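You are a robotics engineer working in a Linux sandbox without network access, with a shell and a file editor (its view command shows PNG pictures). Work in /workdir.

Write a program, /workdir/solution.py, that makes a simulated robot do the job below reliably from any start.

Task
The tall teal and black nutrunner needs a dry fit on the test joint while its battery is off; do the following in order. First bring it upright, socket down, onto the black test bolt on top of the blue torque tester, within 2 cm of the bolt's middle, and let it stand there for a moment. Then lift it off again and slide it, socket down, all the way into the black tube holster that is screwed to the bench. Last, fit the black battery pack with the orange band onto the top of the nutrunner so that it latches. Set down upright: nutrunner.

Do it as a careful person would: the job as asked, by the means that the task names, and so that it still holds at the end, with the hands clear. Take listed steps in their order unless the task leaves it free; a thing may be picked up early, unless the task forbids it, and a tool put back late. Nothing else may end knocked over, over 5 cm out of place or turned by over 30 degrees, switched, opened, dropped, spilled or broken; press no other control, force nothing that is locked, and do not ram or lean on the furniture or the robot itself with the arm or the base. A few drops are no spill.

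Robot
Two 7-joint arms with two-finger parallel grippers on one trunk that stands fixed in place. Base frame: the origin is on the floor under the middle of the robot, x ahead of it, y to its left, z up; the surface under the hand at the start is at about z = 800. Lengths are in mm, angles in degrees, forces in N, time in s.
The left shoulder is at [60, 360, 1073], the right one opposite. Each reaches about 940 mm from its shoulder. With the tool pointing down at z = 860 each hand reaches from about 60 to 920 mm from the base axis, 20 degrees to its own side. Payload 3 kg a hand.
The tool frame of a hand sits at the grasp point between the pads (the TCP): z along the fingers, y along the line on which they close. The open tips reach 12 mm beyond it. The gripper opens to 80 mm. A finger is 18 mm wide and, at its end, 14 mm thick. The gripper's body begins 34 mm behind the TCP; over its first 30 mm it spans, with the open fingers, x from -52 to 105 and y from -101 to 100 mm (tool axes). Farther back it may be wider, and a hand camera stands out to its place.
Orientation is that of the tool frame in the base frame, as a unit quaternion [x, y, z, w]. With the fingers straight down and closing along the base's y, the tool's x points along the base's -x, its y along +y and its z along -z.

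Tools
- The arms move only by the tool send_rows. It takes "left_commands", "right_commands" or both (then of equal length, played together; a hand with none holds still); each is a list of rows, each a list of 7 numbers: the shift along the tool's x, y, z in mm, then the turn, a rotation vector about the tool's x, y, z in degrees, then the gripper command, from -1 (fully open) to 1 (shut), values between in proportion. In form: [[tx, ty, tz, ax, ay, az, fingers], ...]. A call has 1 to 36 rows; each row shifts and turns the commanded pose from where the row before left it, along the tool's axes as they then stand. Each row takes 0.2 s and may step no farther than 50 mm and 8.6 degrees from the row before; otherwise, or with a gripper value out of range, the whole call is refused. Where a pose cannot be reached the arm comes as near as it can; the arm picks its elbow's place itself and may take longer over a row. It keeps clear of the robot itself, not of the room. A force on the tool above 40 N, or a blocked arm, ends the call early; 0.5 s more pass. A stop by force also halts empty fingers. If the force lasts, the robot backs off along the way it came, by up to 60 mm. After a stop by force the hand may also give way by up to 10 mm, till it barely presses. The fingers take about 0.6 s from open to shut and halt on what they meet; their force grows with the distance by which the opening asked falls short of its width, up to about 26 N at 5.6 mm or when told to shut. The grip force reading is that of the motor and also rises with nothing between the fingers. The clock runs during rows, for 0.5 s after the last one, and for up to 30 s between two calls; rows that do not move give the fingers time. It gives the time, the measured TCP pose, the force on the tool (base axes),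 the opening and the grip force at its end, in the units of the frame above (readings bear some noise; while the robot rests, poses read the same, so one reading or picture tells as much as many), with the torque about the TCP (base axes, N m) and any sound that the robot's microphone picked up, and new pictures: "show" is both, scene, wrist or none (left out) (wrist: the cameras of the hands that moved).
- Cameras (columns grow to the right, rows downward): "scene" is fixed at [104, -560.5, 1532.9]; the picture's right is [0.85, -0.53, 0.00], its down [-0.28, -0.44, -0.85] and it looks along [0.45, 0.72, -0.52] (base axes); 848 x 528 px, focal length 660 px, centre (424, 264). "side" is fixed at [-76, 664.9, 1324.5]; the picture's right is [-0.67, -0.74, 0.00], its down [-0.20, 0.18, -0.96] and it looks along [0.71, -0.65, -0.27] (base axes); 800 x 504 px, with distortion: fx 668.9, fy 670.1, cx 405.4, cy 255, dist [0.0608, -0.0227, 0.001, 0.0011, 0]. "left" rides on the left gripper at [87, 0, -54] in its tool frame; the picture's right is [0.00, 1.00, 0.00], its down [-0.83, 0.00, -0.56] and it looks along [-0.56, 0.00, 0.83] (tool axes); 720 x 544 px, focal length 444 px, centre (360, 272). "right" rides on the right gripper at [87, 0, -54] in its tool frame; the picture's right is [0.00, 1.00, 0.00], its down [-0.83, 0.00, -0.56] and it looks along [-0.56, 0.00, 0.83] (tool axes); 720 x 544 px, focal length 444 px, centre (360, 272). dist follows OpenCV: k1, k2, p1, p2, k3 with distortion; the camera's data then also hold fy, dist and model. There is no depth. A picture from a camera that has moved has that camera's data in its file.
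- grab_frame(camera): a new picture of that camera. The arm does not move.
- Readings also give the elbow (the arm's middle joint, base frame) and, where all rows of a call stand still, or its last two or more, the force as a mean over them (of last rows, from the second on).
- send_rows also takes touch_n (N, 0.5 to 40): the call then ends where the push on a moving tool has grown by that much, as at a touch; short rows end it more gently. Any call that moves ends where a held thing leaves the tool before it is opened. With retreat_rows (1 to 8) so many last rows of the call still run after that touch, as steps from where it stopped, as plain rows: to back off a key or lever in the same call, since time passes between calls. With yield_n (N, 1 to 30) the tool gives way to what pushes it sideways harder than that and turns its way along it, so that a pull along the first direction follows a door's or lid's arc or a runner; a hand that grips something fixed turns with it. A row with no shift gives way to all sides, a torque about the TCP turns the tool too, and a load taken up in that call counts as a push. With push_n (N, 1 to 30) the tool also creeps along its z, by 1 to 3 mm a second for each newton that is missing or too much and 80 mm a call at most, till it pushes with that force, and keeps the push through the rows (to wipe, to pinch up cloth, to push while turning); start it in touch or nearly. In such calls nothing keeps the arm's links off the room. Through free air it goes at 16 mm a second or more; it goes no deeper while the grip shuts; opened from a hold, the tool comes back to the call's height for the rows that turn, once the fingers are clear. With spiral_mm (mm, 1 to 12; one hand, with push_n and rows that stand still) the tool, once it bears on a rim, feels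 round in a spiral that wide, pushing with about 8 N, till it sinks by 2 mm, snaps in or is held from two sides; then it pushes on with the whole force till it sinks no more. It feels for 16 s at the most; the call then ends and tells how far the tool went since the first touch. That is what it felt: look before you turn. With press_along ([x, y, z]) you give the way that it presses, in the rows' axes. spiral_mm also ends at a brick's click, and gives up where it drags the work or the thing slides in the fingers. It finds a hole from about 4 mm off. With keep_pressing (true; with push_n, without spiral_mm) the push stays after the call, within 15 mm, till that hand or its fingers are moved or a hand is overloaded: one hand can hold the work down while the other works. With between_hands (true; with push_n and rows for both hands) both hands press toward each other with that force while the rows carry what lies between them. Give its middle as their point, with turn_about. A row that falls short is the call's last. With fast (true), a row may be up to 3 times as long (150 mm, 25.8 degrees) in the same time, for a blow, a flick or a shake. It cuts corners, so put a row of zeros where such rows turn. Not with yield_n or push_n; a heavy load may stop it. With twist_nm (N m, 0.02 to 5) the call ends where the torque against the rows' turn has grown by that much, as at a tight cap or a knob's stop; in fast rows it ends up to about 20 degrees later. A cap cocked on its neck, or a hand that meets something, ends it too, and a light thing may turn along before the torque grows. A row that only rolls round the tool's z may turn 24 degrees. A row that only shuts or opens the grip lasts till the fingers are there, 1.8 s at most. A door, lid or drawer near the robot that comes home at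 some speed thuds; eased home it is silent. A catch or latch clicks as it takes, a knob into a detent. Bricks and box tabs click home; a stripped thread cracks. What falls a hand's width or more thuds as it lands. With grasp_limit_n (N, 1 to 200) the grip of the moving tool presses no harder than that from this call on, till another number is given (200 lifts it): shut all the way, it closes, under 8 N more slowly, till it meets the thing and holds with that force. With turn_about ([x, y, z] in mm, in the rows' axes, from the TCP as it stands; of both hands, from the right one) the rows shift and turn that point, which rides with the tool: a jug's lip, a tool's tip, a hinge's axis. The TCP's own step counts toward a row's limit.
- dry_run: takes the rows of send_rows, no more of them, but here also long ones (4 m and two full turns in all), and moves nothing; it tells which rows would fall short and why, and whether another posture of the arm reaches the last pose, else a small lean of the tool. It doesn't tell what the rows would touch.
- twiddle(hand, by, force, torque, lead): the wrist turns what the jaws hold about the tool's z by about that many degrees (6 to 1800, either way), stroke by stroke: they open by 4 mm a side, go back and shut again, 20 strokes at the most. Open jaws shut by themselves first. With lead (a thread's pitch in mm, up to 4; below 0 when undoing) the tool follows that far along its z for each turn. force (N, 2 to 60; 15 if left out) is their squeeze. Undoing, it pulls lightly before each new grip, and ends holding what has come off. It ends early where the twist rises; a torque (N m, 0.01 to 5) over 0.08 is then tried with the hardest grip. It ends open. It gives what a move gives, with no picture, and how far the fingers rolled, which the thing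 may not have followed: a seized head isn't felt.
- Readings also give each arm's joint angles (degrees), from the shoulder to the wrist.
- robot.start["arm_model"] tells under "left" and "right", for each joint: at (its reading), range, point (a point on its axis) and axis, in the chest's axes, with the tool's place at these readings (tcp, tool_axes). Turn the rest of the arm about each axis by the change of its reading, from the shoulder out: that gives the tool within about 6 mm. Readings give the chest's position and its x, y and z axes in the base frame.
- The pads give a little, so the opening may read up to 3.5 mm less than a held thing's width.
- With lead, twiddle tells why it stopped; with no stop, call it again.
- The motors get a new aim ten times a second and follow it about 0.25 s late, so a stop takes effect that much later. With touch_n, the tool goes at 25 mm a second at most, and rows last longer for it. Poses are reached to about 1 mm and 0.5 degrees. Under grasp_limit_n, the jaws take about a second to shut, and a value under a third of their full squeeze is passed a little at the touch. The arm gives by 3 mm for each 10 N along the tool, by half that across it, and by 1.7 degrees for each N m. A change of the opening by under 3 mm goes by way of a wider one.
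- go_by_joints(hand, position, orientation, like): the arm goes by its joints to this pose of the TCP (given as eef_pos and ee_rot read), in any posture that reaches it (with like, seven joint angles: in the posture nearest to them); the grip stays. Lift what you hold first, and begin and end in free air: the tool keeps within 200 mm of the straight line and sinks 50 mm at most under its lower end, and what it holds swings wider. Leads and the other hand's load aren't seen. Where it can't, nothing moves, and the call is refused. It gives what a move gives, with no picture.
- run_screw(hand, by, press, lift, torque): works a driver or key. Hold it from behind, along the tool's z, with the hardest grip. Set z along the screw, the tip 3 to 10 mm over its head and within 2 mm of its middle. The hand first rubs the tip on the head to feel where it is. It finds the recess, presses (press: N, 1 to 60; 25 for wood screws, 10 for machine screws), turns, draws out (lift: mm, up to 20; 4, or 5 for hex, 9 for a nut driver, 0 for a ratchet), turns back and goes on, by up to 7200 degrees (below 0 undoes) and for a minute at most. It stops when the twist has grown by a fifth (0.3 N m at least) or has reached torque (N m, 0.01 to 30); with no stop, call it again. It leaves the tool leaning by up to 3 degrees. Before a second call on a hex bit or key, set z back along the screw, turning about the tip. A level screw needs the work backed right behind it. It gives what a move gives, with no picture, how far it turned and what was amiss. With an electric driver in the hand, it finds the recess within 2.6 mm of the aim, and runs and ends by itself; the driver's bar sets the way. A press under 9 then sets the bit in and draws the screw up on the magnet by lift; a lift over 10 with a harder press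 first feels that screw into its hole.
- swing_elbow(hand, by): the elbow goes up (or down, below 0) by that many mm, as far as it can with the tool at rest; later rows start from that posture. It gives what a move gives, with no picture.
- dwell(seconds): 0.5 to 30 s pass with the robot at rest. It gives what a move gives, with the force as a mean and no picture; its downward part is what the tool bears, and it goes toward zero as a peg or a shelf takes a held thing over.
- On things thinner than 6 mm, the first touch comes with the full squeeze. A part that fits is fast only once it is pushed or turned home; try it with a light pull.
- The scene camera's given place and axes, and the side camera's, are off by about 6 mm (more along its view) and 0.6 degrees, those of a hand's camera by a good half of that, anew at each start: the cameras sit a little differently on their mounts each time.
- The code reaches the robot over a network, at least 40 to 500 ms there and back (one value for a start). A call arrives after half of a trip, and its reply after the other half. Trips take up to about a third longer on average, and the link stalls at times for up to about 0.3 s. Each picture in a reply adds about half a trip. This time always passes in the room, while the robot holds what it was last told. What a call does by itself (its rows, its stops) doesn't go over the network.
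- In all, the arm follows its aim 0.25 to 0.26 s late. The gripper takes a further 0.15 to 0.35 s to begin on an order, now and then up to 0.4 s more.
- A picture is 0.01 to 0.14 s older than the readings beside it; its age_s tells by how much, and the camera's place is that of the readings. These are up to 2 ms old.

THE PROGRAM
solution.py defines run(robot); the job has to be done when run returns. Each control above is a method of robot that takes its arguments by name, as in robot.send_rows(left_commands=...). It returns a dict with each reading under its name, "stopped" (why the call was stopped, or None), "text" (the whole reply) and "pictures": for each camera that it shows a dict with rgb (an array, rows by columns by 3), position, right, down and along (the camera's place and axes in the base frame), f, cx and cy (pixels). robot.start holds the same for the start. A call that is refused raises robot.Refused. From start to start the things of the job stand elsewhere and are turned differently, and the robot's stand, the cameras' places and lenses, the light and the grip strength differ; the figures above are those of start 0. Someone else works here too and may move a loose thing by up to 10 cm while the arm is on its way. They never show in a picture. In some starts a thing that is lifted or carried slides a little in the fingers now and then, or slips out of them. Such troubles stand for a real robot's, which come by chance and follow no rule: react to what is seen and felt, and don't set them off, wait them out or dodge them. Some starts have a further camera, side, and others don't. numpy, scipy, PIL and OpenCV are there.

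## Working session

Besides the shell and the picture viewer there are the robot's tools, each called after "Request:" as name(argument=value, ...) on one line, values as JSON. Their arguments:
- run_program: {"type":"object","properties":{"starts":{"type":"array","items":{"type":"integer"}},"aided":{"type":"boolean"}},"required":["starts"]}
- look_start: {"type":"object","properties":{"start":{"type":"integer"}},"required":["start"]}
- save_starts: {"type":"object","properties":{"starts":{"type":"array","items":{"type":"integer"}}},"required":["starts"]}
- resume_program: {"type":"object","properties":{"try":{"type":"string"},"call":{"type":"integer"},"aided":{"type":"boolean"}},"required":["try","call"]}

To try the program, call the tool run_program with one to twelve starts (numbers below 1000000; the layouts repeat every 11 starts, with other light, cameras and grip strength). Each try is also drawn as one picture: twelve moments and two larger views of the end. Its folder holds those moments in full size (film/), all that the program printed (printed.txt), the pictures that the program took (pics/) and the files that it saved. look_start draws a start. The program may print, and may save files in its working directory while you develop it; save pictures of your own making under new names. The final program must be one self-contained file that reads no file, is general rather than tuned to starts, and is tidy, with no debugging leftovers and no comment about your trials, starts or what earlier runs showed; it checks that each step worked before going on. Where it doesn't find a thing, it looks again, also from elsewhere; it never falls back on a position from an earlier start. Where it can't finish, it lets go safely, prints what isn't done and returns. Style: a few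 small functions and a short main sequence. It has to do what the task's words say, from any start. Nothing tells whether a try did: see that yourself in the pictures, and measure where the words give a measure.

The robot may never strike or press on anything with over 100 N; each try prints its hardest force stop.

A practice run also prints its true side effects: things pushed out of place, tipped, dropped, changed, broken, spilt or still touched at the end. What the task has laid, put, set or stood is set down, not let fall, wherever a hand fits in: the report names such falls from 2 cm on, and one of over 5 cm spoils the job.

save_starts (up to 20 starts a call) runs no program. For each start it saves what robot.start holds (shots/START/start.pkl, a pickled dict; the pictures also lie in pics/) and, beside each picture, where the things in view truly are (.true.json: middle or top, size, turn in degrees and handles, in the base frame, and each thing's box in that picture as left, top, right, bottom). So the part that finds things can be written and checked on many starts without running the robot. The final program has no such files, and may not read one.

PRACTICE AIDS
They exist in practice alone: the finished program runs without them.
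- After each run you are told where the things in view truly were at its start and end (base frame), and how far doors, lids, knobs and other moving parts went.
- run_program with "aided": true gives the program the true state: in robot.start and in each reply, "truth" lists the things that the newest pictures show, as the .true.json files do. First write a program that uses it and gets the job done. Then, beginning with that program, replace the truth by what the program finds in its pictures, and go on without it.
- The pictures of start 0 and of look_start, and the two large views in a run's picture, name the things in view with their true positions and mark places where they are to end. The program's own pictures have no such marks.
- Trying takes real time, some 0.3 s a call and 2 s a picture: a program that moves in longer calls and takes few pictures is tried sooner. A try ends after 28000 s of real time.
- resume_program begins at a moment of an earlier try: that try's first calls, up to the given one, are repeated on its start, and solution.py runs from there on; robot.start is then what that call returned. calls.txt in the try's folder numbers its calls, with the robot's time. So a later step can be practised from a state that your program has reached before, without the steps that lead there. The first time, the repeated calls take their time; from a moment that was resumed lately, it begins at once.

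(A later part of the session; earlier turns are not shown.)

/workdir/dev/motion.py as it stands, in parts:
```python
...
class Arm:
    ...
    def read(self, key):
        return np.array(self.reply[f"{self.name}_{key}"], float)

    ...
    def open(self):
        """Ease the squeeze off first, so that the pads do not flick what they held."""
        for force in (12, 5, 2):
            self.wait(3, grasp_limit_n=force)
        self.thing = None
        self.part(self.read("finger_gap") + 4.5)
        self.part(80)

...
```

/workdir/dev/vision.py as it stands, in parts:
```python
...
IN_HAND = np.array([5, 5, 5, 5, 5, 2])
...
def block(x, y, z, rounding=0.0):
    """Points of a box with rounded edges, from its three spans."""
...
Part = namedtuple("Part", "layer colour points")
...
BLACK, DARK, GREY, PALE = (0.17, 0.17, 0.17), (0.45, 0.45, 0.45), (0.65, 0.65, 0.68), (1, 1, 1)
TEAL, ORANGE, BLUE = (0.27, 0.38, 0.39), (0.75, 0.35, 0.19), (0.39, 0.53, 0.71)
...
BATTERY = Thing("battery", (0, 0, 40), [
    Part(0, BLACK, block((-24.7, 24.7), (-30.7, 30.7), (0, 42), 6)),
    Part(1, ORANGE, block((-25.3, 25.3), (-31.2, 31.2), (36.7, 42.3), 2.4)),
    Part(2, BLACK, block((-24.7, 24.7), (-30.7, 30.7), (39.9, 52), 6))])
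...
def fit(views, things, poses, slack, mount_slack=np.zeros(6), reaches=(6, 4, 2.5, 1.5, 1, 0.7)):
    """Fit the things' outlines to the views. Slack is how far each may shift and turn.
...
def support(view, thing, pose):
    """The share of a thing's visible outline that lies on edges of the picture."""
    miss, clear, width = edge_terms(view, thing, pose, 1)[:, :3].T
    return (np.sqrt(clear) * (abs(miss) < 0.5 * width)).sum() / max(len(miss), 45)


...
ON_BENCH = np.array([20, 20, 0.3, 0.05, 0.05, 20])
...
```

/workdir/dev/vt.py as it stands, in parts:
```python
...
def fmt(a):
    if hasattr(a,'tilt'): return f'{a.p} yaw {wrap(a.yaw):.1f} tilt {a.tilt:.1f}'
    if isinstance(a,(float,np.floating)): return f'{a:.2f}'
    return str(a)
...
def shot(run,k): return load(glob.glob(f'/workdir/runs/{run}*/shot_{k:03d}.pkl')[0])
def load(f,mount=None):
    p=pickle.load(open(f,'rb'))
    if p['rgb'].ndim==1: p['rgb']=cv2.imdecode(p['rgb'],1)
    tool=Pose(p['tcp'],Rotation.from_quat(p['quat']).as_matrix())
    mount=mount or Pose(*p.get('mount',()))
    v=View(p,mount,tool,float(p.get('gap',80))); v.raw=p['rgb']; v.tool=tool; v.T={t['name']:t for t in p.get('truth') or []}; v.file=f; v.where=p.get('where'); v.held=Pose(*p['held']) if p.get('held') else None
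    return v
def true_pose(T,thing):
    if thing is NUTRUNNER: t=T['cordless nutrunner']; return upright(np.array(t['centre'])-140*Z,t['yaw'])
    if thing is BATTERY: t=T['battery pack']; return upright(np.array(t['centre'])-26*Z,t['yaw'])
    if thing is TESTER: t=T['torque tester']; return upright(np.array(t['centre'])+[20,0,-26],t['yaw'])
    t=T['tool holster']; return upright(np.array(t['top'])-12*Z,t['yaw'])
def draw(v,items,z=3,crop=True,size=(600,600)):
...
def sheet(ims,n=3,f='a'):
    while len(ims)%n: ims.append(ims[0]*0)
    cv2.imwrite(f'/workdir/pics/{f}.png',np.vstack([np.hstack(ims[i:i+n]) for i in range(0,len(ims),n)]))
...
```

View /workdir/start0/pics/000_scene.png

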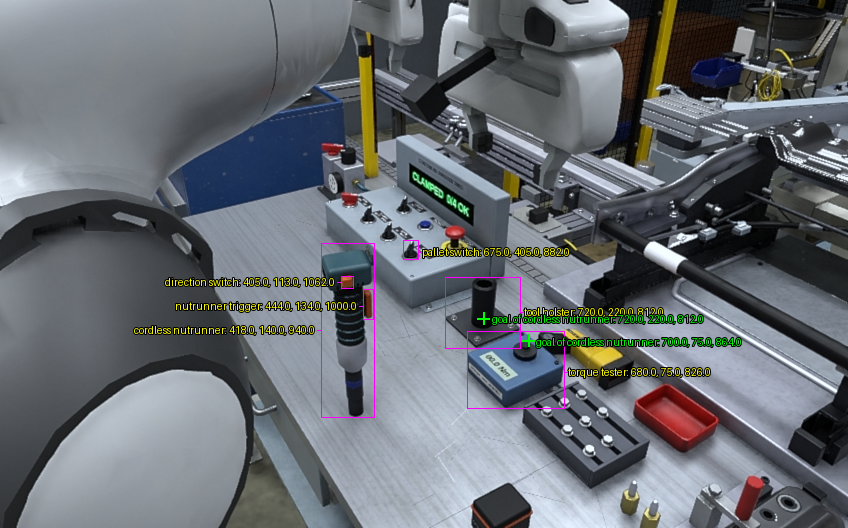

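```bash
cd /workdir; ls runs/023_start4 | head -80; cut -c1-230 runs/023_start4/printed.txt | head -220
```

```text
calls.txt
film
film.png
pics
printed.txt
shot_000.pkl
shot_001.pkl
shot_002.pkl
shot_003.pkl
shot_004.pkl
shot_005.pkl
shot_006.pkl
shot_007.pkl
shot_008.pkl
shot_009.pkl
shot_010.pkl
shot_011.pkl
shot_012.pkl
shot_013.pkl
shot_014.pkl
shot_015.pkl
shot_016.pkl
shot_017.pkl
shot_018.pkl
shot_019.pkl
shot_020.pkl
shot_021.pkl
shot_022.pkl
shot_023.pkl
shot_024.pkl
shot_025.pkl
shot_026.pkl
shot_027.pkl
shot_028.pkl
shot_029.pkl
shot_030.pkl
shot_031.pkl
shot_032.pkl
shot_033.pkl
solution.py
t 4.5 move [ 429.7 -480.7 1129.4] yaw 0 F [ 0.2 -0.3  0. ] M [-0.03, -0.02, 0.04] gap 80.2 0.0  
t 8.2 look_round/survey/move [ 417.2  140.8 1391.7] yaw -0 F [-0.5  0.1  0.4] M [-0.01, 0.02, 0.0] gap 80.2 0.0  
   LOOK 0 t 9.2 look_round/survey | cor [399.0, 296.0, 940.0] -179.0 0
      fit torque tester 0.96 0.76 [695.  121.2 800. ] yaw -90.0 tilt 0.0
      fit holster 0.99 0.90 [714.  264.4 800. ] yaw 89.9 tilt 0.0
      fit nutrunner 0.87 0.82 [397.  290.7 800. ] yaw 180.0 tilt 0.0
      fit battery 0.91 0.85 [ 477.2 -102.   800. ] yaw 90.2 tilt 0.0
   LOOK 1 t 26.5 look_round | cor [399.0, 296.0, 940.0] -179.0 0
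t 29.9 look_round/move [ 597.7  213.9 1164.1] yaw -15 F [ 0.1 -0.2 -0.5] M [-0.01, 0.03, 0.03] gap 80.2 0.2  
   LOOK 2 t 30.9 look_round | cor [399.0, 296.0, 940.0] -179.0 0
t 35.0 look_round/move [ 694.5  296.5 1159.1] yaw -90 F [ 0.  -0.1 -0.1] M [0.0, 0.01, 0.02] gap 80.2 0.0  
   LOOK 3 t 35.9 look_round | cor [399.0, 296.0, 940.0] -179.0 0
t 41.8 look_round/move [ 609.2   58.6 1156.3] yaw 55 F [-0.1  0.3  0. ] M [0.01, -0.04, 0.01] gap 80.2 0.1  
   LOOK 4 t 42.7 look_round | cor [399.0, 296.0, 940.0] -179.0 0
t 46.5 dry_fit/take/move [ 398.5  287.9 1170.3] yaw 0 F [-0.1  0.2  0.2] M [0.01, -0.01, 0.0] gap 80.2 0.1  
t 49.0 dry_fit/take/approach/move [ 396.   289.1 1170.5] yaw 0 F [ 0.3  0.2 -0. ] M [0.02, 0.0, 0.0] gap 80.2 0.1  
   LOOK 5 t 49.9 dry_fit/take/approach | cor [399.0, 296.0, 940.0] -179.0 0
      fit nutrunner 0.86 0.83 [398.8 295.4 799.7] yaw -179.3 tilt 0.0
t 52.6 dry_fit/take/approach/move [ 399.   294.2 1120.4] yaw 0 F [ 0. -0.  0.] M [-0.02, 0.03, 0.02] gap 80.2 0.0  
   LOOK 6 t 53.5 dry_fit/take/approach | cor [399.0, 296.0, 940.0] -179.0 0
      fit nutrunner 0.88 0.86 [398.8 295.4 799.4] yaw -179.0 tilt 0.1
t 57.7 dry_fit/take/approach/move [ 398.6  293.  1065. ] yaw 1 F [-0.1 -0.3  0.3] M [0.0, 0.0, 0.0] gap 80.2 0.0  
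   LOOK 7 t 58.6 dry_fit/take/approach | cor [399.0, 296.0, 940.0] -179.0 0
      fit nutrunner 0.87 0.83 [398.6 295.7 799.3] yaw -179.9 tilt 0.1
t 61.0 dry_fit/take/hold/wait [ 398.5  293.2 1065. ] yaw 1 F [ 0.1  0.2 -0.1] M [0.02, -0.01, 0.02] gap 62.1 43.1  
t 63.5 dry_fit/take/shift/move [ 398.9  293.2 1090.3] yaw 1 F [ 0.3 -0.3 -8.3] M [0.01, 0.01, -0.01] gap 62.1 43.1  
t 66.0 dry_fit/rise/shift/move [ 399.3  295.2 1169.6] yaw 1 F [-0.2 -0.1 -8.1] M [0.01, -0.03, 0.02] gap 62.1 43.2  
   LOOK 8 t 66.9 dry_fit/look_at_load/look_near | cor [400.0, 296.0, 1044.0] -179.0 0
      near 0.90 1 [399.4 295.8 903.4] yaw -179.4 tilt 0.1 [ 27.5   1.9 264.7]
t 71.8 dry_fit/bring/carry/move [ 699.2  122.7 1152.8] yaw -20 F [ 0.1 -0.3 -8.5] M [0.02, 0.02, 0.0] gap 62.1 43.0  
   LOOK 9 t 72.7 dry_fit/bring/look_at_load/look_near | cor [700.0, 123.0, 1028.0] 160.0 0
      near 0.87 1 [699.1 122.6 886.9] yaw 160.0 tilt 0.1 [ 27.3   1.6 264.6]
t 75.4 dry_fit/bring/carry/move [ 699.2  125.7 1150.6] yaw -20 F [-0.2 -0.1 -8.2] M [0.0, 0.01, -0.02] gap 62.1 43.1  
t 77.9 dry_fit/lower_into/bring/carry/move [ 701.6  124.8 1133.5] yaw -20 F [-0.1 -0.2 -8.7] M [-0.01, 0.0, 0.03] gap 62.1 42.6  
   LOOK 10 t 78.8 dry_fit/lower_into/bring/look_at_load/look_near | cor [704.0, 125.0, 1008.0] 160.0 1
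      near 0.87 1 [704.4 124.2 867.5] yaw 159.7 tilt 0.6 [ 27.5   0.9 264.6]
t 81.5 dry_fit/lower_into/bring/carry/move [ 698.2  125.1 1131.7] yaw -20 F [ 0.1  0.1 -8.2] M [-0.02, -0.02, -0.02] gap 62.1 43.3  
t 85.0 dry_fit/lower_into/shift/move [ 698.5  125.1 1119.8] yaw -21 F [ 0.3  0.2 -8.6] M [-0.05, -0.11, 0.0] gap 62.1 42.8 STOP ['stopped in row 14 (left hand): touch']
      probe [-2.2  0.1 -1.1]
t 92.5 dry_fit/move [ 605.8    8.6 1007.3] yaw 50 F [ 0.1 -0.1  0.2] M [-0.04, 0.03, 0.01] gap 80.2 0.0  
t 95.3 dry_fit/move [668.3  91.7 975.6] yaw 50 F [-0.   0.2  0.3] M [-0.01, 0.0, 0.0] gap 80.2 0.0  
t 97.8 dry_fit/move [699.  123.2 977.3] yaw 50 F [-0.1  0.3  0.1] M [-0.01, -0.02, 0.01] gap 80.2 0.0  
t 99.7 dry_fit/stands_free/part/wait [699.2 123.2 977.2] yaw 50 F [-0.1  0.1  0. ] M [-0.01, 0.03, 0.05] gap 55.2 0.1  
t 101.2 dry_fit/stands_free/let_go/force/wait [ 697.3  125.1 1120. ] yaw -21 F [ 0.5 -0.2 -8.6] M [-0.04, -0.04, -0.01] gap 62.1 43.4  
t 102.5 dry_fit/stands_free/let_go/shift/move [ 698.1  124.9 1119.8] yaw -21 F [-0.1 -0.3 -4.7] M [-0.03, 0.0, -0.04] gap 62.1 42.8  
t 104.0 dry_fit/stands_free/let_go/force/wait [ 698.   124.9 1119.8] yaw -21 F [ 0.1  0.2 -3.4] M [-0.02, 0.02, 0.0] gap 62.1 42.9  
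t 105.3 dry_fit/stands_free/let_go/shift/move [ 698.   124.9 1119.8] yaw -21 F [ 0.3 -0.1 -3. ] M [-0.01, 0.0, -0.03] gap 62.1 43.6  
t 106.8 dry_fit/stands_free/let_go/force/wait [ 698.   124.9 1119.8] yaw -21 F [ 0.1  0.  -3. ] M [0.0, 0.0, 0.0] gap 62.1 43.2  
t 108.1 dry_fit/stands_free/let_go/shift/move [ 698.8  124.1 1119.9] yaw -21 F [-0.4  0.2 -1.5] M [0.06, 0.12, -0.03] gap 62.1 42.8  
t 109.7 dry_fit/stands_free/let_go/force/wait [ 698.7  124.1 1119.9] yaw -21 F [-0.2  0.5 -0.3] M [0.08, 0.07, -0.03] gap 62.1 43.0  
t 111.0 dry_fit/stands_free/let_go/open/wait [ 698.7  124.2 1119.9] yaw -21 F [-0.   0.2 -0.1] M [-0.01, 0.02, 0.0] gap 62.1 13.7  
t 112.3 dry_fit/stands_free/let_go/open/wait [ 698.7  124.2 1119.9] yaw -21 F [-0.   0.1  0.1] M [0.03, -0.01, 0.02] gap 62.4 4.4  
t 113.6 dry_fit/stands_free/let_go/open/wait [ 698.7  124.2 1119.9] yaw -21 F [0.1 0.3 0.1] M [0.0, 0.01, -0.02] gap 62.4 4.5  
t 116.9 dry_fit/stands_free/let_go/open/part/wait [ 698.6  124.  1120.3] yaw -21 F [ 0.1  0.1 -1.1] M [0.01, 0.04, -0.01] gap 67.2 0.1  
t 118.8 dry_fit/stands_free/let_go/open/part/wait [ 698.7  124.  1120.3] yaw -21 F [-0.  -0.1  0.2] M [0.04, 0.03, -0.02] gap 80.0 0.0  
   LOOK 11 t 119.7 dry_fit/stands_free/see_nutrunner/look_near | cor [699.0, 125.0, 995.0] 160.0 0
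      near 0.76 1 [699.1 124.4 854.2] yaw 159.8 tilt 0.2 [ 24.6   0.4 265. ]
t 121.7 dry_fit/stands_free/part/wait [699.  123.2 977.4] yaw 50 F [-0.1  0.1 -0. ] M [0.01, 0.02, 0.03] gap 79.9 0.0  
t 124.2 dry_fit/move [670.3  89.9 976.8] yaw 50 F [-0.2  0.3  0. ] M [0.01, 0.01, 0.01] gap 79.9 0.0  
t 126.9 dry_fit/move [ 605.2    9.  1007.2] yaw 50 F [0.  0.1 0. ] M [-0.02, 0.01, -0.01] gap 79.9 0.1  
t 133.1 dry_fit/move [ 426.9 -479.2 1130.7] yaw 0 F [ 0.1 -0.3  0.1] M [0.0, -0.01, 0.0] gap 79.9 0.0  
t 135.6 dry_fit/rise/shift/move [ 698.9  125.7 1167.5] yaw -21 F [-0.  -0.1 -0. ] M [0.01, 0.03, 0.0] gap 80.0 0.1  
   LOOK 12 t 140.2 dry_fit/see_nutrunner/look_near | cor [699.0, 125.0, 995.0] 160.0 0
      near 0.87 1 [699.1 124.6 853.8] yaw 159.9 tilt 0.2 [ 31.5   0.3 312.1]
t 142.9 holster/take/move [ 699.2  123.6 1170. ] yaw -20 F [0.3 0.4 0.1] M [-0.03, 0.0, -0.02] gap 80.0 0.0  
t 145.4 holster/take/approach/move [ 697.4  123.8 1170. ] yaw -20 F [ 0.1 -0.3 -0.2] M [-0.01, -0.01, 0.0] gap 80.0 0.0  
   LOOK 13 t 146.3 holster/take/approach | cor [699.0, 125.0, 995.0] 160.0 0
      fit nutrunner 0.85 0.86 [698.9 124.3 853.8] yaw 159.9 tilt 0.2
t 149.0 holster/take/approach/move [ 699.1  123.1 1169.8] yaw -20 F [0.1 0.2 0.2] M [-0.02, -0.01, 0.0] gap 80.0 0.1  
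   LOOK 14 t 150.0 holster/take/approach | cor [699.0, 125.0, 995.0] 160.0 0
      fit nutrunner 0.84 0.86 [699.1 124.5 853.8] yaw 159.9 tilt 0.2
t 153.9 holster/take/approach/move [ 698.7  123.1 1119.6] yaw -20 F [ 0.2  0.1 -0. ] M [-0.01, 0.03, -0.03] gap 80.0 0.0  
   LOOK 15 t 154.8 holster/take/approach | cor [699.0, 125.0, 995.0] 160.0 0
      fit nutrunner 0.84 0.86 [698.7 124.8 853.6] yaw 159.3 tilt 0.2
t 157.1 holster/take/hold/wait [ 699.   123.  1119.8] yaw -20 F [ 0.   0.3 -0. ] M [-0.02, -0.02, 0.01] gap 62.2 43.1  
t 159.6 holster/take/shift/move [ 698.4  123.7 1145. ] yaw -20 F [-0.  -0.3 -8.1] M [-0.05, -0.04, 0.0] gap 62.2 42.8  
t 162.1 holster/rise/shift/move [ 698.2  122.4 1170.7] yaw -20 F [ 0.   0.  -8.7] M [0.01, 0.01, 0.01] gap 62.2 43.0  
   LOOK 16 t 163.0 holster/look_at_load/look_near | cor [698.0, 124.0, 1045.0] 160.0 0
      near 0.88 1 [698.2 124.3 904.7] yaw 159.5 tilt 0.3 [ 27.3   0.4 264.8]
t 167.7 holster/lower_into/bring/carry/move [ 719.4  270.6 1172.9] yaw 83 F [-0.1  0.2 -8.3] M [0.01, 0.03, 0.0] gap 62.2 42.8  
   LOOK 17 t 168.6 holster/lower_into/bring/look_at_load/look_near | cor [719.0, 271.0, 1048.0] -98.0 0
      near 0.87 1 [718.4 270.6 906.5] yaw -97.8 tilt 0.2 [ 27.7   1.1 265.1]
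t 171.3 holster/lower_into/bring/carry/move [ 719.4  269.5 1173.4] yaw 83 F [ 0.1 -0.  -8.7] M [0.01, 0.0, -0.03] gap 62.2 42.2  
t 175.6 holster/lower_into/shift/move [ 720.7  269.1 1124.3] yaw 83 F [ 0.4  1.1 -4.8] M [0.14, 0.06, -0.02] gap 62.2 42.4 STOP ['stopped in row 18 (left hand): touch']
      probe [ 1.  -1.2 42.7]
t 178.2 holster/lower_into/bring/carry/move [ 719.6  270.3 1129.2] yaw 83 F [-0.1 -0.2 -8.5] M [0.02, 0.0, 0.01] gap 62.2 42.3  
   LOOK 18 t 179.1 holster/lower_into/bring/look_at_load/look_near | cor [720.0, 270.0, 1004.0] -98.0 0
      near 0.82 1 [720.3 269.4 863. ] yaw -97.8 tilt 0.2 [ 26.5   0.6 264.9]
t 181.8 holster/lower_into/bring/carry/move [ 719.1  270.1 1129.4] yaw 83 F [ 0.2 -0.1 -8.7] M [-0.11, -0.08, 0.02] gap 62.2 42.6  
   LOOK 19 t 182.7 holster/lower_into/bring/look_at_load/look_near | cor [719.0, 270.0, 1004.0] -98.0 0
      near 0.82 1 [718.8 270.5 863.1] yaw -97.7 tilt 0.1 [ 26.8   0.8 265. ]
t 185.4 holster/lower_into/bring/carry/move [ 719.3  268.6 1129.5] yaw 83 F [ 0.2 -0.1 -8.5] M [0.03, -0.05, -0.01] gap 62.2 43.0  
t 187.1 holster/lower_into/shift/move [ 719.6  268.8 1124.4] yaw 83 F [ 0.6  0.  -7.8] M [0.01, 0.01, 0.04] gap 62.2 43.5 STOP ['stopped in row 5 (left hand): touch']
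      probe [-0.8  0.6 43. ]
t 189.6 holster/lower_into/bring/carry/move [ 719.5  269.3 1128.2] yaw 83 F [-0.6  0.1 -8.7] M [0.01, 0.02, 0.0] gap 62.2 42.9  
   LOOK 20 t 190.6 holster/lower_into/bring/look_at_load/look_near | cor [720.0, 269.0, 1003.0] -98.0 0
      near 0.83 1 [720.2 268.4 861.8] yaw -97.6 tilt 0.2 [ 27.3   0.5 265.1]
t 193.2 holster/lower_into/bring/carry/move [ 719.   271.5 1129.4] yaw 83 F [ 0.2 -0.2 -8.4] M [0.0, -0.01, 0.01] gap 62.2 42.5  
t 195.2 holster/lower_into/shift/move [ 718.9  272.1 1124.5] yaw 82 F [ 1.  -0.6 -8.1] M [-0.09, -0.05, 0.02] gap 62.2 42.9 STOP ['stopped in row 6 (left hand): touch']
      probe [ 0.8  1.  42.9]
t 197.7 holster/lower_into/bring/carry/move [ 718.4  267.7 1129.8] yaw 82 F [ 0.8  0.2 -8.4] M [0.14, -0.17, 0.0] gap 61.6 43.1  
   LOOK 21 t 198.6 holster/lower_into/bring/look_at_load/look_near | cor [719.0, 268.0, 1004.0] -98.0 0
      near 0.82 1 [719.  269.  863.5] yaw -97.8 tilt 0.3 [ 26.9   0.4 265. ]
t 201.3 holster/lower_into/bring/carry/move [ 720.5  269.8 1128.5] yaw 82 F [ 0.7  0.1 -8. ] M [0.1, -0.13, 0.01] gap 61.6 43.1  
t 202.9 holster/lower_into/shift/move [ 720.2  270.5 1124.5] yaw 82 F [ 0.5  0.3 -8.3] M [-0.01, -0.16, 0.0] gap 61.6 42.8 STOP ['stopped in row 5 (left hand): touch']
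      probe [-0.7 -0.1 43. ]
t 205.5 holster/lower_into/bring/carry/move [ 720.   268.4 1128.4] yaw 82 F [ 0.1 -0.  -8.4] M [-0.02, 0.01, 0.0] gap 61.6 43.3  
   LOOK 22 t 206.4 holster/lower_into/bring/look_at_load/look_near | cor [720.0, 269.0, 1003.0] -98.0 0
      near 0.84 1 [719.5 270.1 861.9] yaw -97.7 tilt 0.4 [ 27.2   0.5 265.1]
t 209.1 holster/lower_into/bring/carry/move [ 721.7  269.7 1129.7] yaw 82 F [-0.2 -0.  -8.4] M [0.03, 0.12, -0.05] gap 61.6 42.6  
t 210.9 holster/lower_into/shift/move [ 720.4  270.8 1124.5] yaw 82 F [-0.9 -1.  -8.5] M [0.0, 0.03, 0.01] gap 61.6 43.1 STOP ['stopped in row 6 (left hand): touch']
      probe [ 1.3  0.9 42.9]
t 213.5 holster/lower_into/bring/carry/move [ 719.5  269.  1129.1] yaw 82 F [-0.1 -0.1 -8.7] M [0.02, 0.01, 0.0] gap 61.6 43.2  
   LOOK 23 t 214.4 holster/lower_into/bring/look_at_load/look_near | cor [720.0, 269.0, 1004.0] -98.0 0
      near 0.84 1 [720.1 268.6 862.7] yaw -97.7 tilt 0.2 [ 27.2   0.2 265.1]
t 217.1 holster/lower_into/bring/carry/move [ 718.2  269.5 1129. ] yaw 82 F [ 1.   0.5 -8.7] M [0.06, -0.05, -0.03] gap 61.6 42.9  
t 218.8 holster/lower_into/shift/move [ 718.4  270.  1124.5] yaw 82 F [ 1.6  0.5 -8.9] M [0.06, -0.25, 0.03] gap 61.6 42.9 STOP ['stopped in row 5 (left hand): touch']
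      probe [-0.7 -1.3 42.9]
t 221.4 holster/lower_into/bring/carry/move [ 721.1  268.6 1128.6] yaw 82 F [-0.2  0.6 -8.3] M [0.02, -0.03, -0.02] gap 61.6 43.0  
   LOOK 24 t 222.3 holster/lower_into/bring/look_at_load/look_near | cor [720.0, 269.0, 1003.0] -98.0 0
      near 0.84 1 [719.1 269.  862.2] yaw -97.6 tilt 0.4 [ 26.1   0.3 265.1]
t 225.0 holster/lower_into/bring/carry/move [ 719.8  269.9 1130.3] yaw 82 F [ 0.3  0.3 -8.7] M [0.0, -0.02, 0.01] gap 61.6 42.8  
   LOOK 25 t 225.9 holster/lower_into/bring/look_at_load/look_near | cor [720.0, 270.0, 1005.0] -98.0 0
      near 0.85 1 [719.6 270.8 863.9] yaw -97.9 tilt 0.2 [ 25.9   0.3 265.1]
t 228.6 holster/lower_into/bring/carry/move [ 721.5  268.1 1129.8] yaw 82 F [ 0.2  0.1 -8. ] M [0.01, 0.0, -0.01] gap 61.6 42.7  
t 234.7 holster/lower_into/shift/move [ 720.3  268.5 1081.1] yaw 82 F [-0.6  0.6 -7.6] M [0.16, 0.15, 0.0] gap 61.6 42.9 STOP ['stopped in row 27 (left hand): touch']
      probe [ 0.3  0.4 -0.4]
t 236.2 holster/let_go/force/wait [ 720.8  268.2 1081.1] yaw 82 F [-0.9  1.1 -8.6] M [0.25, 0.18, 0.0] gap 61.6 42.9  
t 237.5 holster/let_go/shift/move [ 720.   268.1 1081.1] yaw 82 F [-0.6  1.3 -6.8] M [0.27, 0.16, 0.01] gap 61.6 42.5  
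t 239.1 holster/let_go/force/wait [ 719.9  268.1 1081.1] yaw 82 F [-0.6  1.2 -6.2] M [0.3, 0.11, 0.01] gap 61.6 42.9  
t 240.4 holster/let_go/shift/move [ 719.9  268.1 1081.1] yaw 82 F [-0.4  1.2 -6. ] M [0.26, 0.11, 0.04] gap 61.6 42.6  
t 241.9 holster/let_go/force/wait [ 719.9  268.1 1081.1] yaw 82 F [-0.4  1.5 -5.9] M [0.27, 0.09, -0.01] gap 61.6 42.8  
t 243.2 holster/let_go/shift/move [ 720.3  267.8 1081.1] yaw 82 F [-0.8  1.2 -3.5] M [0.28, 0.18, 0.02] gap 61.6 42.4  
t 244.7 holster/let_go/force/wait [ 720.2  267.8 1081.1] yaw 82 F [-0.6  1.3 -3.2] M [0.32, 0.19, 0.02] gap 61.6 43.3  
t 246.0 holster/let_go/shift/move [ 720.8  268.7 1080.8] yaw 82 F [-0.9  1.2 -0.5] M [0.19, 0.23, 0.0] gap 61.6 42.6  
t 247.6 holster/let_go/force/wait [ 720.7  268.7 1080.8] yaw 82 F [-1.3  0.6 -0.4] M [0.13, 0.24, 0.02] gap 61.6 42.8  
t 248.9 holster/let_go/open/wait [ 720.5  269.  1080.7] yaw 82 F [-0.7  0.8 -0.2] M [0.18, 0.11, -0.01] gap 62.0 13.4  
t 250.2 holster/let_go/open/wait [ 720.8  268.3 1080.7] yaw 82 F [-1.1  0.2 -0. ] M [0.06, 0.21, 0.02] gap 62.0 4.4  
t 251.5 holster/let_go/open/wait [ 720.8  268.3 1080.6] yaw 82 F [-1.1  0.2 -0.3] M [0.05, 0.19, 0.02] gap 62.0 4.4  
t 254.2 holster/let_go/open/part/wait [ 720.6  268.5 1080.5] yaw 82 F [-0.1  0.1 -1.2] M [0.01, 0.02, -0.02] gap 66.2 0.1  
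t 256.0 holster/let_go/open/part/wait [ 720.6  268.5 1080.6] yaw 82 F [0.2 0.1 0.1] M [-0.01, 0.0, 0.01] gap 80.0 0.0  
t 258.7 holster/rise/shift/move [ 718.6  268.8 1166.7] yaw 82 F [ 0.2 -0.1 -0.3] M [0.0, -0.01, 0.01] gap 80.0 0.0  
   LOOK 26 t 259.6 holster/see_nutrunner/look_near | cor [720.0, 269.0, 955.0] -98.0 0
      near 0.74 30 [719.7 269.7 814.1] yaw -97.8 tilt 0.3 [ 33.5   1.1 351. ]
t 264.7 fit_battery/take/move [ 477.8 -105.1 1171.4] yaw 0 F [ 0.1 -0.3  0.1] M [-0.01, -0.01, -0.01] gap 80.0 0.0  
t 267.6 fit_battery/take/approach/move [477.9 -97.9 951.9] yaw -0 F [ 0.   0.1 -0. ] M [0.03, -0.01, -0.02] gap 80.0 0.0  
   LOOK 27 t 268.5 fit_battery/take/approach | cor [720.0, 269.0, 955.0] -98.0 0 | bat [480.0, -100.0, 826.0] -90.0 0
      fit battery 0.83 0.88 [ 478.9 -100.1  800. ] yaw 90.1 tilt 0.0
t 271.2 fit_battery/take/approach/move [ 479.4 -102.1  885.9] yaw 0 F [ 0.3  0.1 -0. ] M [-0.02, 0.0, 0.0] gap 80.0 0.0  
   LOOK 28 t 272.2 fit_battery/take/approach | cor [720.0, 269.0, 955.0] -98.0 0 | bat [480.0, -100.0, 826.0] -90.0 0
      fit battery 0.83 0.93 [ 478.7 -100.1  799.5] yaw 90.1 tilt 0.0
t 276.3 fit_battery/take/approach/move [ 477.2 -100.4  832.3] yaw -0 F [-0.1  0.1  0.2] M [0.0, 0.03, 0.02] gap 80.0 0.0  
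   LOOK 29 t 277.2 fit_battery/take/approach | cor [720.0, 269.0, 955.0] -98.0 0 | bat [480.0, -100.0, 826.0] -90.0 0
      fit battery 0.77 0.93 [479.  -99.9 799.6] yaw 90.2 tilt 0.0
t 279.7 fit_battery/take/hold/wait [ 477.2 -100.3  832.3] yaw -0 F [0.1 0.1 0.1] M [0.02, 0.02, -0.02] gap 49.9 42.9  
t 282.2 fit_battery/take/shift/move [ 478.2 -100.8  856.2] yaw -0 F [ 0.1 -0.2 -3.3] M [0.02, 0.05, 0.0] gap 49.9 43.1  
   LOOK 30 t 283.1 fit_battery/look_at_load/look_near | cor [720.0, 269.0, 955.0] -98.0 0 | bat [481.0, -101.0, 850.0] -90.0 0
      near 0.82 1 [ 480.1 -100.6  823.9] yaw 90.5 tilt 1.3 [-2.2  0.3 32.1]
   LOOK 31 t 284.2 fit_battery | cor [720.0, 269.0, 955.0] -98.0 0 | bat [481.0, -101.0, 850.0] -90.0 0
t 289.5 fit_battery/carry/move [560.8 289.5 903.4] yaw -8 F [-0.1 -0.2 -3. ] M [-0.01, -0.01, -0.01] gap 49.9 43.0  
t 293.4 fit_battery/carry/move [ 561.6  289.  1149.2] yaw -8 F [ 0.2 -0.2 -3.1] M [0.01, 0.03, -0.01] gap 49.9 42.6  
t 296.5 fit_battery/bring/carry/move [ 700.3  269.  1149.7] yaw -8 F [ 0.3  0.1 -3.6] M [0.0, 0.01, 0.03] gap 49.9 43.2  
   LOOK 32 t 297.4 fit_battery/bring/look_at_load/look_near | cor [720.0, 269.0, 955.0] -98.0 0 | bat [703.0, 269.0, 1144.0] -98.0 2
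      near 0.75 1 [ 701.5  269.2 1117.8] yaw -98.2 tilt 0.8 [-2.2  0.2 31.9]
t 300.1 fit_battery/bring/carry/move [ 701.4  271.3 1147.3] yaw -8 F [ 0.3  0.2 -3.9] M [0.0, 0.05, 0.01] gap 49.9 42.8  
t 304.1 fit_battery/shift/move [ 701.1  271.9 1128. ] yaw -8 F [ 0.7 -0.3 -3. ] M [0.03, -0.05, 0.04] gap 49.9 43.2 STOP ['stopped in row 17 (left hand): touch']
t 307.8 fit_battery/shift/move [ 719.5  269.8 1127. ] yaw -8 F [ 2. -1. -3.] M [-0.11, -0.3, -0.01] gap 49.9 42.7 STOP ['heard: snap', 'stopped in row 14 (left hand): touch']
t 309.3 fit_battery/let_go/force/wait [ 719.5  270.  1127. ] yaw -8 F [ 1.1 -1.1 -3.3] M [-0.23, -0.3, -0.04] gap 49.9 43.3  
t 310.6 fit_battery/let_go/shift/move [ 720.   269.8 1127. ] yaw -8 F [ 0.5 -0.5 -1.3] M [-0.19, -0.25, 0.02] gap 49.9 43.0  
t 312.0 fit_battery/let_go/force/wait [ 719.9  269.8 1127. ] yaw -8 F [ 1.1 -0.5 -0.7] M [-0.15, -0.24, 0.03] gap 49.9 43.5  
t 313.4 fit_battery/let_go/open/wait [ 719.5  270.2 1126.9] yaw -8 F [ 0.4 -1.  -0.4] M [-0.15, 0.01, -0.02] gap 50.0 12.7  
t 314.7 fit_battery/let_go/open/wait [ 719.8  270.  1126.9] yaw -8 F [ 0.1 -0.2 -0.2] M [0.0, -0.02, 0.0] gap 50.0 4.5  
t 316.0 fit_battery/let_go/open/wait [ 719.8  270.  1126.9] yaw -8 F [ 0.   0.2 -0.2] M [0.05, 0.03, -0.01] gap 50.0 4.5  
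t 318.5 fit_battery/let_go/open/part/wait [ 719.8  270.1 1125.8] yaw -8 F [ 0.1 -0.1  0.1] M [-0.01, -0.03, 0.01] gap 53.8 0.1  
t 320.4 fit_battery/let_go/open/part/wait [ 719.8  270.1 1125.8] yaw -8 F [ 0.  -0.   0.3] M [0.0, 0.0, 0.0] gap 80.2 0.0  
t 323.0 fit_battery/shift/move [ 719.1  268.6 1175.5] yaw -8 F [ 0.4 -0.2  0.2] M [0.01, 0.02, 0.0] gap 80.2 0.1  
t 325.7 fit_battery/shift/move [ 618.1  270.4 1174.3] yaw -8 F [-0.2 -0.   0.2] M [0.0, 0.01, 0.0] gap 80.2 0.1  
   LOOK 33 t 326.6 fit_battery | cor [721.0, 270.0, 955.0] -98.0 1 | bat [723.0, 270.0, 1121.0] -98.0 1
                                                                                                                                                                                                                                      
```

```bash
cd /workdir; cat > /tmp/a.py <<'E'
exec(open('/workdir/dev/vt.py').read())
ims=[]
for run,k in (('023_start4',29),('023_start4',30),('023_start4',32),('023_start2',26),('023_start0',None),('023_start5',None)):
    if k is None:
        for f in sorted(glob.glob(f'/workdir/runs/{run}/shot*.pkl')):
            if 'fit_battery/bring' in pickle.load(open(f,'rb'))['where']: v=load(f); break
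    else: v=shot(run,k)
    po=v.tool*v.held if v.held else true_pose(v.T,BATTERY)
    print(run,k,v.where,fmt(po),v.T['battery pack']['centre'],v.T['battery pack']['tilt'])
    ims.append(draw(v,[(BATTERY,po)]))
sheet(ims)
E
python /tmp/a.py; cat dev/dims.py
```

```text
023_start4 29 fit_battery/take/approach [ 480. -100.  800.] yaw -90.0 tilt 0.0 [480.0, -100.0, 826.0] 0
023_start4 30 fit_battery/look_at_load/look_near [ 479.92 -100.34  823.29] yaw 90.2 tilt 0.0 [481.0, -101.0, 850.0] 0
023_start4 32 fit_battery/bring/look_at_load/look_near [ 701.54  269.29 1117.57] yaw -97.8 tilt 0.4 [703.0, 269.0, 1144.0] 2
023_start2 26 fit_battery/bring/look_at_load/look_near [ 653.3   222.93 1118.92] yaw -102.6 tilt 0.3 [654.0, 222.0, 1144.0] 1
023_start0 None fit_battery/bring/look_at_load/look_near [ 699.17  222.03 1118.63] yaw -101.8 tilt 0.6 [700.0, 222.0, 1143.0] 1
023_start5 None fit_battery/bring/look_at_load/look_near [ 752.71  276.38 1119.58] yaw -97.0 tilt 1.0 [754.0, 276.0, 1144.0] 1
from vt import *
D=dict(sr=11.8,sz=0,hr=13.2,c0=15,c1r=21.5,c1z=104,c2r=22.5,c2z=134,g0r=19.5,g0z=138,g1r=20.5,tx=8,ty=32,tz0=176,tz1=224,hx=25,hy=31,hz0=244,hrr=6,px=17,py0=34,py1=37,pz0=273,pz1=289,wx=33,wy0=-12.5,wy1=.5,wz0=255,wz1=269,
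 bx=25,by=31,br=5,ox=25.5,oy=31.5,oz0=36,oz1=42,orr=2.5,
 Tx=53,Ty0=-80,Ty1=37,Tz=42,Tr=4,Lx=35,Ly0=-69,Ly1=-43,Dr=20,Dz=52,Hx=50,Hz=6,Wr=6.5,Wa=39,Wz=11,Ur=21.5,Uz=90)
def build(d):
    g=type('o',(),d)
    return [NUTRUNNER._replace(parts=[
    Part(0, BLACK, lathe((g.sr, g.sz), (g.sr, 33))),
    Part(0, BLACK, lathe((g.hr, 33), (g.hr, 92))),
    Part(1, GREY, lathe((g.c0, 92), (g.c1r, g.c1z), (g.c2r, g.c2z))),
    Part(2, BLACK, lathe((g.g0r, g.g0z), (g.g1r, 244))),
    Part(2, ORANGE, block((-g.tx, g.tx), (20, g.ty), (g.tz0, g.tz1), 4)),
    Part(3, TEAL, block((-g.hx, g.hx), (-g.hy, g.hy), (g.hz0, 280), g.hrr)),
    Part(3, TEAL, block((-g.px, g.px), (g.py0, g.py1), (g.pz0, g.pz1))),
    Part(3, ORANGE, block((25, g.wx), (g.wy0, g.wy1), (g.wz0, g.wz1), 2))]),
    BATTERY._replace(parts=[
    Part(0, BLACK, block((-g.bx, g.bx), (-g.by, g.by), (0, 42), g.br)),
    Part(1, ORANGE, block((-g.ox, g.ox), (-g.oy, g.oy), (g.oz0, g.oz1), 2.4)),
    Part(2, BLACK, np.maximum(block((-g.bx, g.bx), (-g.by, g.by), (20, 52), g.br),(-99,-99,g.oz1)))]),
    TESTER._replace(parts=[
    Part(0, BLUE, block((-g.Tx, g.Tx), (g.Ty0, g.Ty1), (0, g.Tz), g.Tr)),
    Part(1, PALE, block((-g.Lx, g.Lx), (g.Ly0, g.Ly1), (g.Tz, g.Tz+.4))),
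    Part(1, DARK, lathe((g.Dr, g.Tz), (g.Dr, g.Dz-1), (g.Dr-1, g.Dz)))]),
    HOLSTER._replace(parts=[
    Part(0, DARK, block((-g.Hx, g.Hx), (-g.Hx, g.Hx), (0, g.Hz))),
    *[Part(1, PALE, lathe((g.Wr, g.Hz), (g.Wr, g.Hz+1), (4.5, g.Wz), at=at)) for at in product((-g.Wa, g.Wa), repeat=2)],
    Part(2, BLACK, lathe((g.Ur, g.Hz), (g.Ur, g.Uz)))])]
R='/workdir/runs/'
G=[[R+f'003_start0/shot_{t}.pkl' for t in ['top90','top60','topb','side','up','hol','hol2','tes']]+[R+f'004_start0/shot_{t}.pkl' for t in ['above','down']],
   [R+f'003_start0/shot_{t}.pkl' for t in ['b90','b40','b40s','b40t','side2']],
   sorted(glob.glob(R+'014_start3/shot_*'))[:7]]
G=[[load(f) for f in g] for g in G]
extra=load(R+'010_start0/shot_bat.pkl'); extra.only=1; G[0].append(extra)
TH0=[NUTRUNNER,BATTERY,TESTER,HOLSTER]; PO=[]
for g in G:
    T={}
    for v in g: T={**v.T,**T}
    PO.append([true_pose(T,t) for t in TH0])
keys=list(D); D0=dict(D); nk=len(keys); M=[Pose() for g in G]
for reach in (6,4,2.5,2,1.5,1.2,1,1):
    TH=build(D); PERT=[build({**D,k:D[k]+.1}) for k in keys]
    nv=sum(map(len,G)); N=nk+12*len(G)+6*nv; rows=[]; iv=0
    for gi,g in enumerate(G):
        for v in g:
            keep=v.clear.copy()
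            for ti,th in enumerate(TH):
                if getattr(v,'only',ti)!=ti: continue
                if ti==1 and not hasattr(v,'only') and v.camera.inverse()(PO[gi][0]([0,0,280]))[2]>30: v.hide(TH[0],PO[gi][0])
                po=PO[gi][ti]
                if v.camera.inverse()(po(th.anchor))[2]<50: continue
                t=edge_terms(v,th,po,reach)
                if not len(t): continue
                P,n=outline(v,th,po); px=v.project(P); J=np.zeros((len(t),N))
                sup=np.array([(n@v.project(po(p.points)).T).max(1) for p in th.parts]); own=abs(sup-(n*px).sum(1)).argmin(0)
                for ki in range(nk):
                    for pi,p in enumerate(PERT[ki][ti].parts):
                        if p.points.shape==th.parts[pi].points.shape and np.allclose(p.points,th.parts[pi].points): continue
                        s=own==pi; J[s,ki]=((n[s]@v.project(po(p.points)).T).max(1)-sup[pi,s])/.1
                J[:,nk+12*gi:nk+12*gi+6]=t[:,9:]
                if ti==0: J[:,nk+12*gi+6:nk+12*gi+12]=t[:,3:9]
                J[:,nk+12*len(G)+6*iv:][:,:6]=t[:,9:]
                rows.append(np.c_[t[:,:3],J])
            v.clear=keep; iv+=1
    rows=np.vstack(rows); miss,clear,width=rows[:,:3].T
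    sl=np.r_[np.full(nk,2.),np.tile([3,3,3,.4,.4,.4,.3,.3,.001,.001,.001,.3],len(G)),np.tile([.1,.1,.1,.02,.02,.02],nv)]
    S=rows[:,3:]*sl; st=np.zeros(N); moved=np.r_[[(D[k]-D0[k])/2 for k in keys],np.zeros(N-nk)]
    for sc in (1,.6,.4,.3):
        W=S.T*clear/(1+((miss-S@st)/(sc*width))**2)/width**2*4
        st=np.linalg.solve(W@S+np.eye(N),W@miss-moved)
    st*=sl
    for k,d in zip(keys,st): D[k]+=d
    iv=0
    for gi,g in enumerate(G):
        d=st[nk+12*gi:]; c=Pose(d[:3],spin(d[3:6])); M[gi]=M[gi]*c
        PO[gi][0]=Pose(PO[gi][0].p+d[6:9],spin(d[9:12])@PO[gi][0].R)
        for v in g:
            e=st[nk+12*len(G)+6*iv:]; v.camera=v.camera*c*Pose(e[:3],spin(e[3:6])); iv+=1
print({k:round(float(x),1) for k,x in D.items()})
for m,p in zip(M,PO): print(mv(m),fmt(p[0]))
TH=build(D)
sheet([draw(G[g][v],[(TH[t],PO[g][t])],size=(500,500)) for g,v,t in [(0,2,0),(0,9,0),(2,5,0),(1,3,1),(0,7,2),(2,3,3)]])
```

View /workdir/pics/a.png

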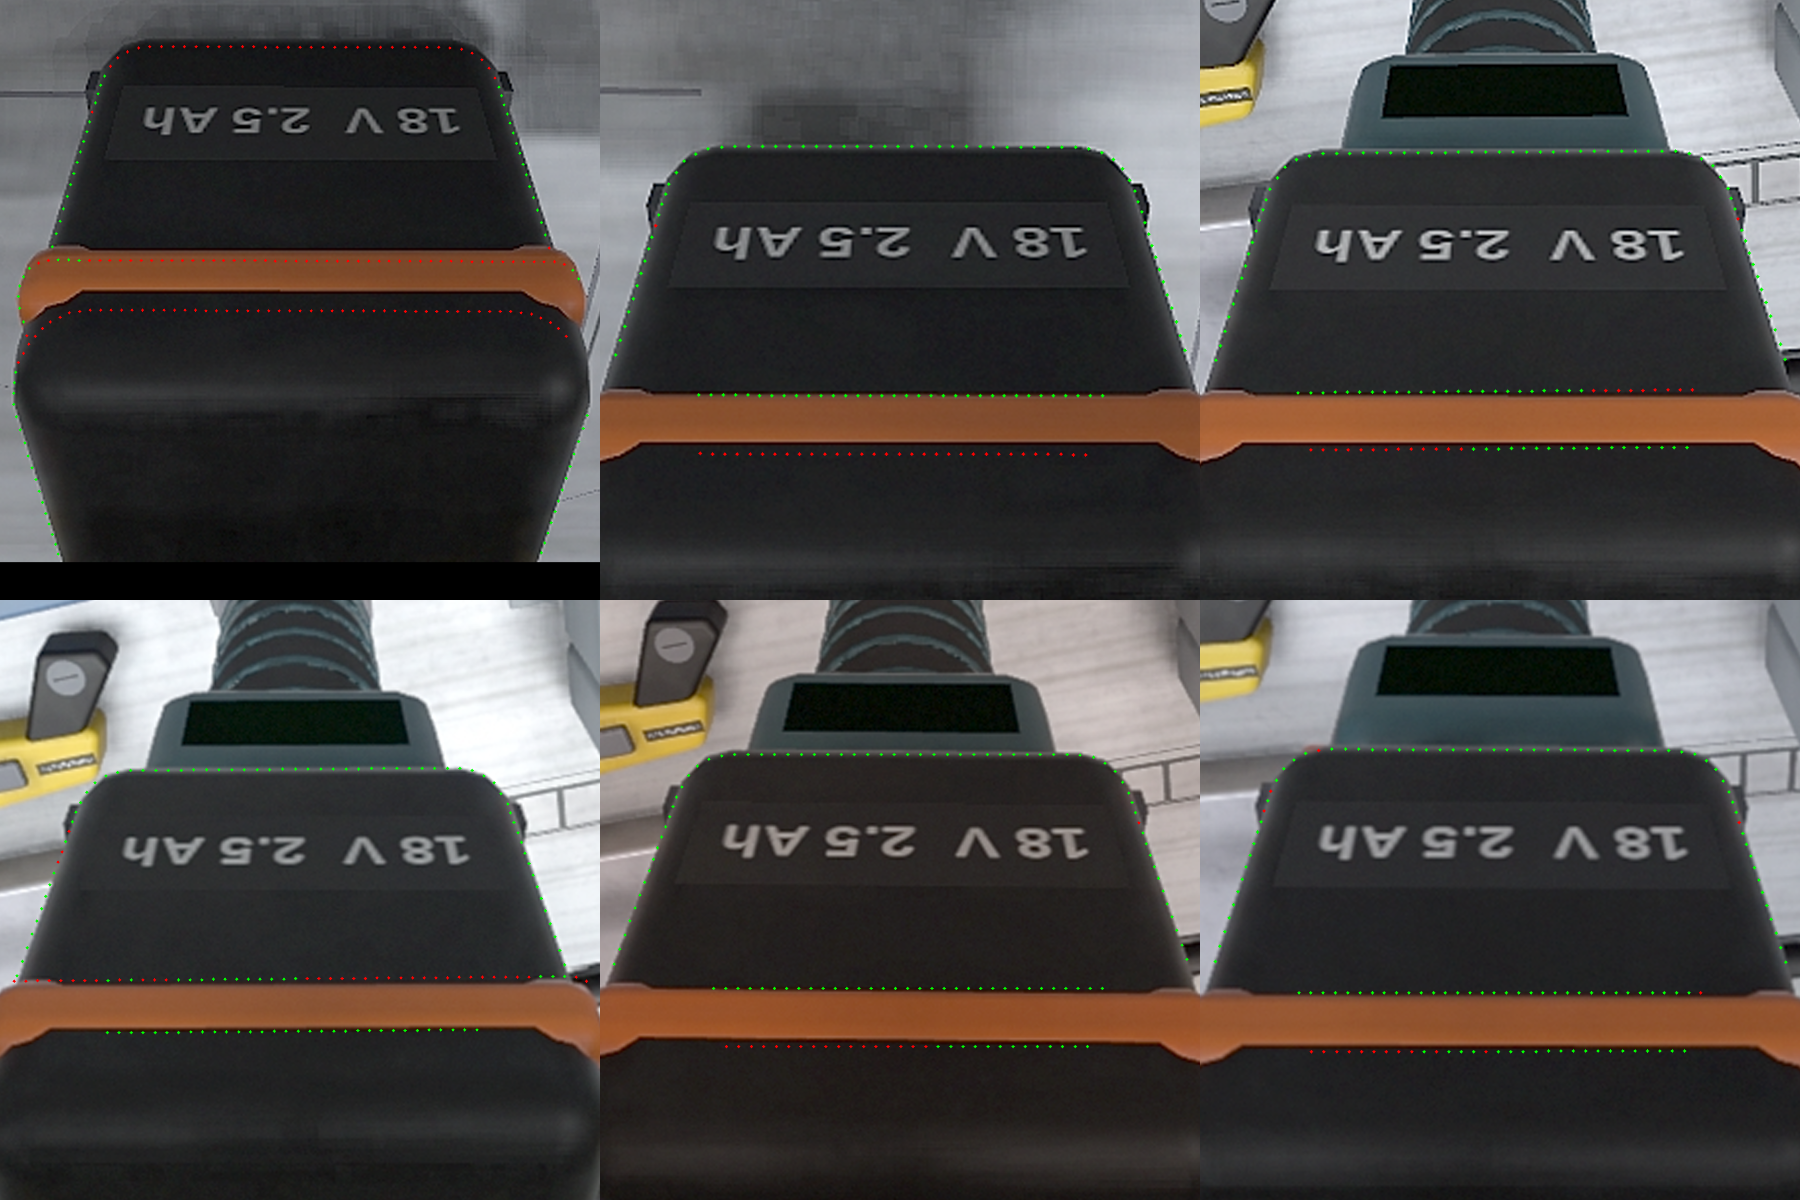

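```bash
cd /workdir; cat > /tmp/a.py <<'E'
exec(open('/workdir/dev/vt.py').read())
builtins.VERB=False
V=[]
for run in ('023_start0','023_start1','023_start2','023_start4','023_start5'):
    for f in sorted(glob.glob(f'/workdir/runs/{run}/shot*.pkl')):
        w=pickle.load(open(f,'rb'))['where']
        if w in('fit_battery/take/approach','fit_battery/look_at_load/look_near'): V.append(load(f))
def B(z0,z1,oy,r=2.2,br=6,by=30.7,bx=24.7):
    return BATTERY._replace(parts=[
    Part(0, BLACK, block((-bx, bx), (-by, by), (0, 46), br).clip(max=(50,50,z0+2))),
    Part(1, ORANGE, block((-oy+6, oy-6), (-oy, oy), (z0, z1), r)),
    Part(2, BLACK, block((-bx, bx), (-by, by), (20, 52), br).clip(min=(-50,-50,z1-.8)))])
for z0,z1,oy,br,by,bx in [(36.7,42.3,31.2,6,30.7,24.7),(36,42,31.5,6,31,25),(36.3,42,31.4,6,30.9,24.9),(36,42,31.3,6,30.8,24.8),(36.3,42.3,31.3,6,30.8,24.8),(36.5,42.5,31.5,6,31,25),(36.5,42.5,31.3,6,30.8,24.8)]:
    th=B(z0,z1,oy,2.4,br,by,bx); out=[]
    for v in V:
        tp=true_pose(v.T,BATTERY)
        (p,),_=fit([v],[th],[tp],IN_HAND if v.held else ON_BENCH)
        out.append(np.r_[support(v,th,p),p.p-tp.p,np.degrees(p.R[:2,2])])
    out=np.array(out).reshape(-1,4,6)
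    print(z0,z1,oy,br,by); print(out.mean(0))
E
python /tmp/a.py
```

```text
36.7 42.3 31.2 6 30.7
[[ 0.97 -0.37 -0.14  0.2   0.    0.  ]
 [ 0.97 -0.55 -0.12  0.14  0.   -0.  ]
 [ 0.8  -0.6  -0.12  0.3   0.01  0.  ]
 [ 0.98 -1.21  0.26  1.11 -0.14  0.11]]
36 42 31.5 6 31
[[ 0.93  0.11 -0.14 -0.26  0.01 -0.  ]
 [ 0.93  0.16 -0.12 -0.41  0.02 -0.  ]
 [ 0.81  0.43 -0.09  0.28  0.01  0.  ]
 [ 0.98 -0.56  0.3   0.06  0.97 -0.03]]
36.3 42 31.4 6 30.9
[[ 0.96 -0.06 -0.14 -0.13  0.01 -0.  ]
 [ 0.96 -0.1  -0.12 -0.25  0.01 -0.  ]
 [ 0.79 -0.03 -0.09  0.28  0.01  0.  ]
 [ 0.98 -0.8   0.26  0.42  0.63  0.09]]
36 42 31.3 6 30.8
[[ 0.97 -0.15 -0.14  0.02  0.01 -0.  ]
 [ 0.96 -0.21 -0.12 -0.08  0.02 -0.  ]
 [ 0.82  0.02 -0.1   0.43  0.02  0.  ]
 [ 0.98 -1.12  0.29  0.78  0.6  -0.01]]
36.3 42.3 31.3 6 30.8
[[ 0.97 -0.21 -0.14  0.03  0.    0.  ]
 [ 0.97 -0.29 -0.12 -0.07  0.01 -0.  ]
 [ 0.87 -0.24 -0.11  0.37  0.02  0.  ]
 [ 0.98 -0.99  0.3   0.77  0.23 -0.03]]
36.5 42.5 31.5 6 31
[[ 0.95  0.02 -0.14 -0.27  0.   -0.  ]
 [ 0.96  0.02 -0.12 -0.43  0.01 -0.  ]
 [ 0.91  0.05 -0.1   0.14  0.01  0.  ]
 [ 0.97 -0.34  0.3   0.06  0.35 -0.03]]
36.5 42.5 31.3 6 30.8
[[ 0.98 -0.25 -0.14  0.04  0.    0.  ]
 [ 0.97 -0.35 -0.12 -0.07  0.   -0.  ]
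 [ 0.91 -0.36 -0.12  0.3   0.01  0.  ]
 [ 0.98 -0.9   0.28  0.77 -0.02  0.  ]]
```

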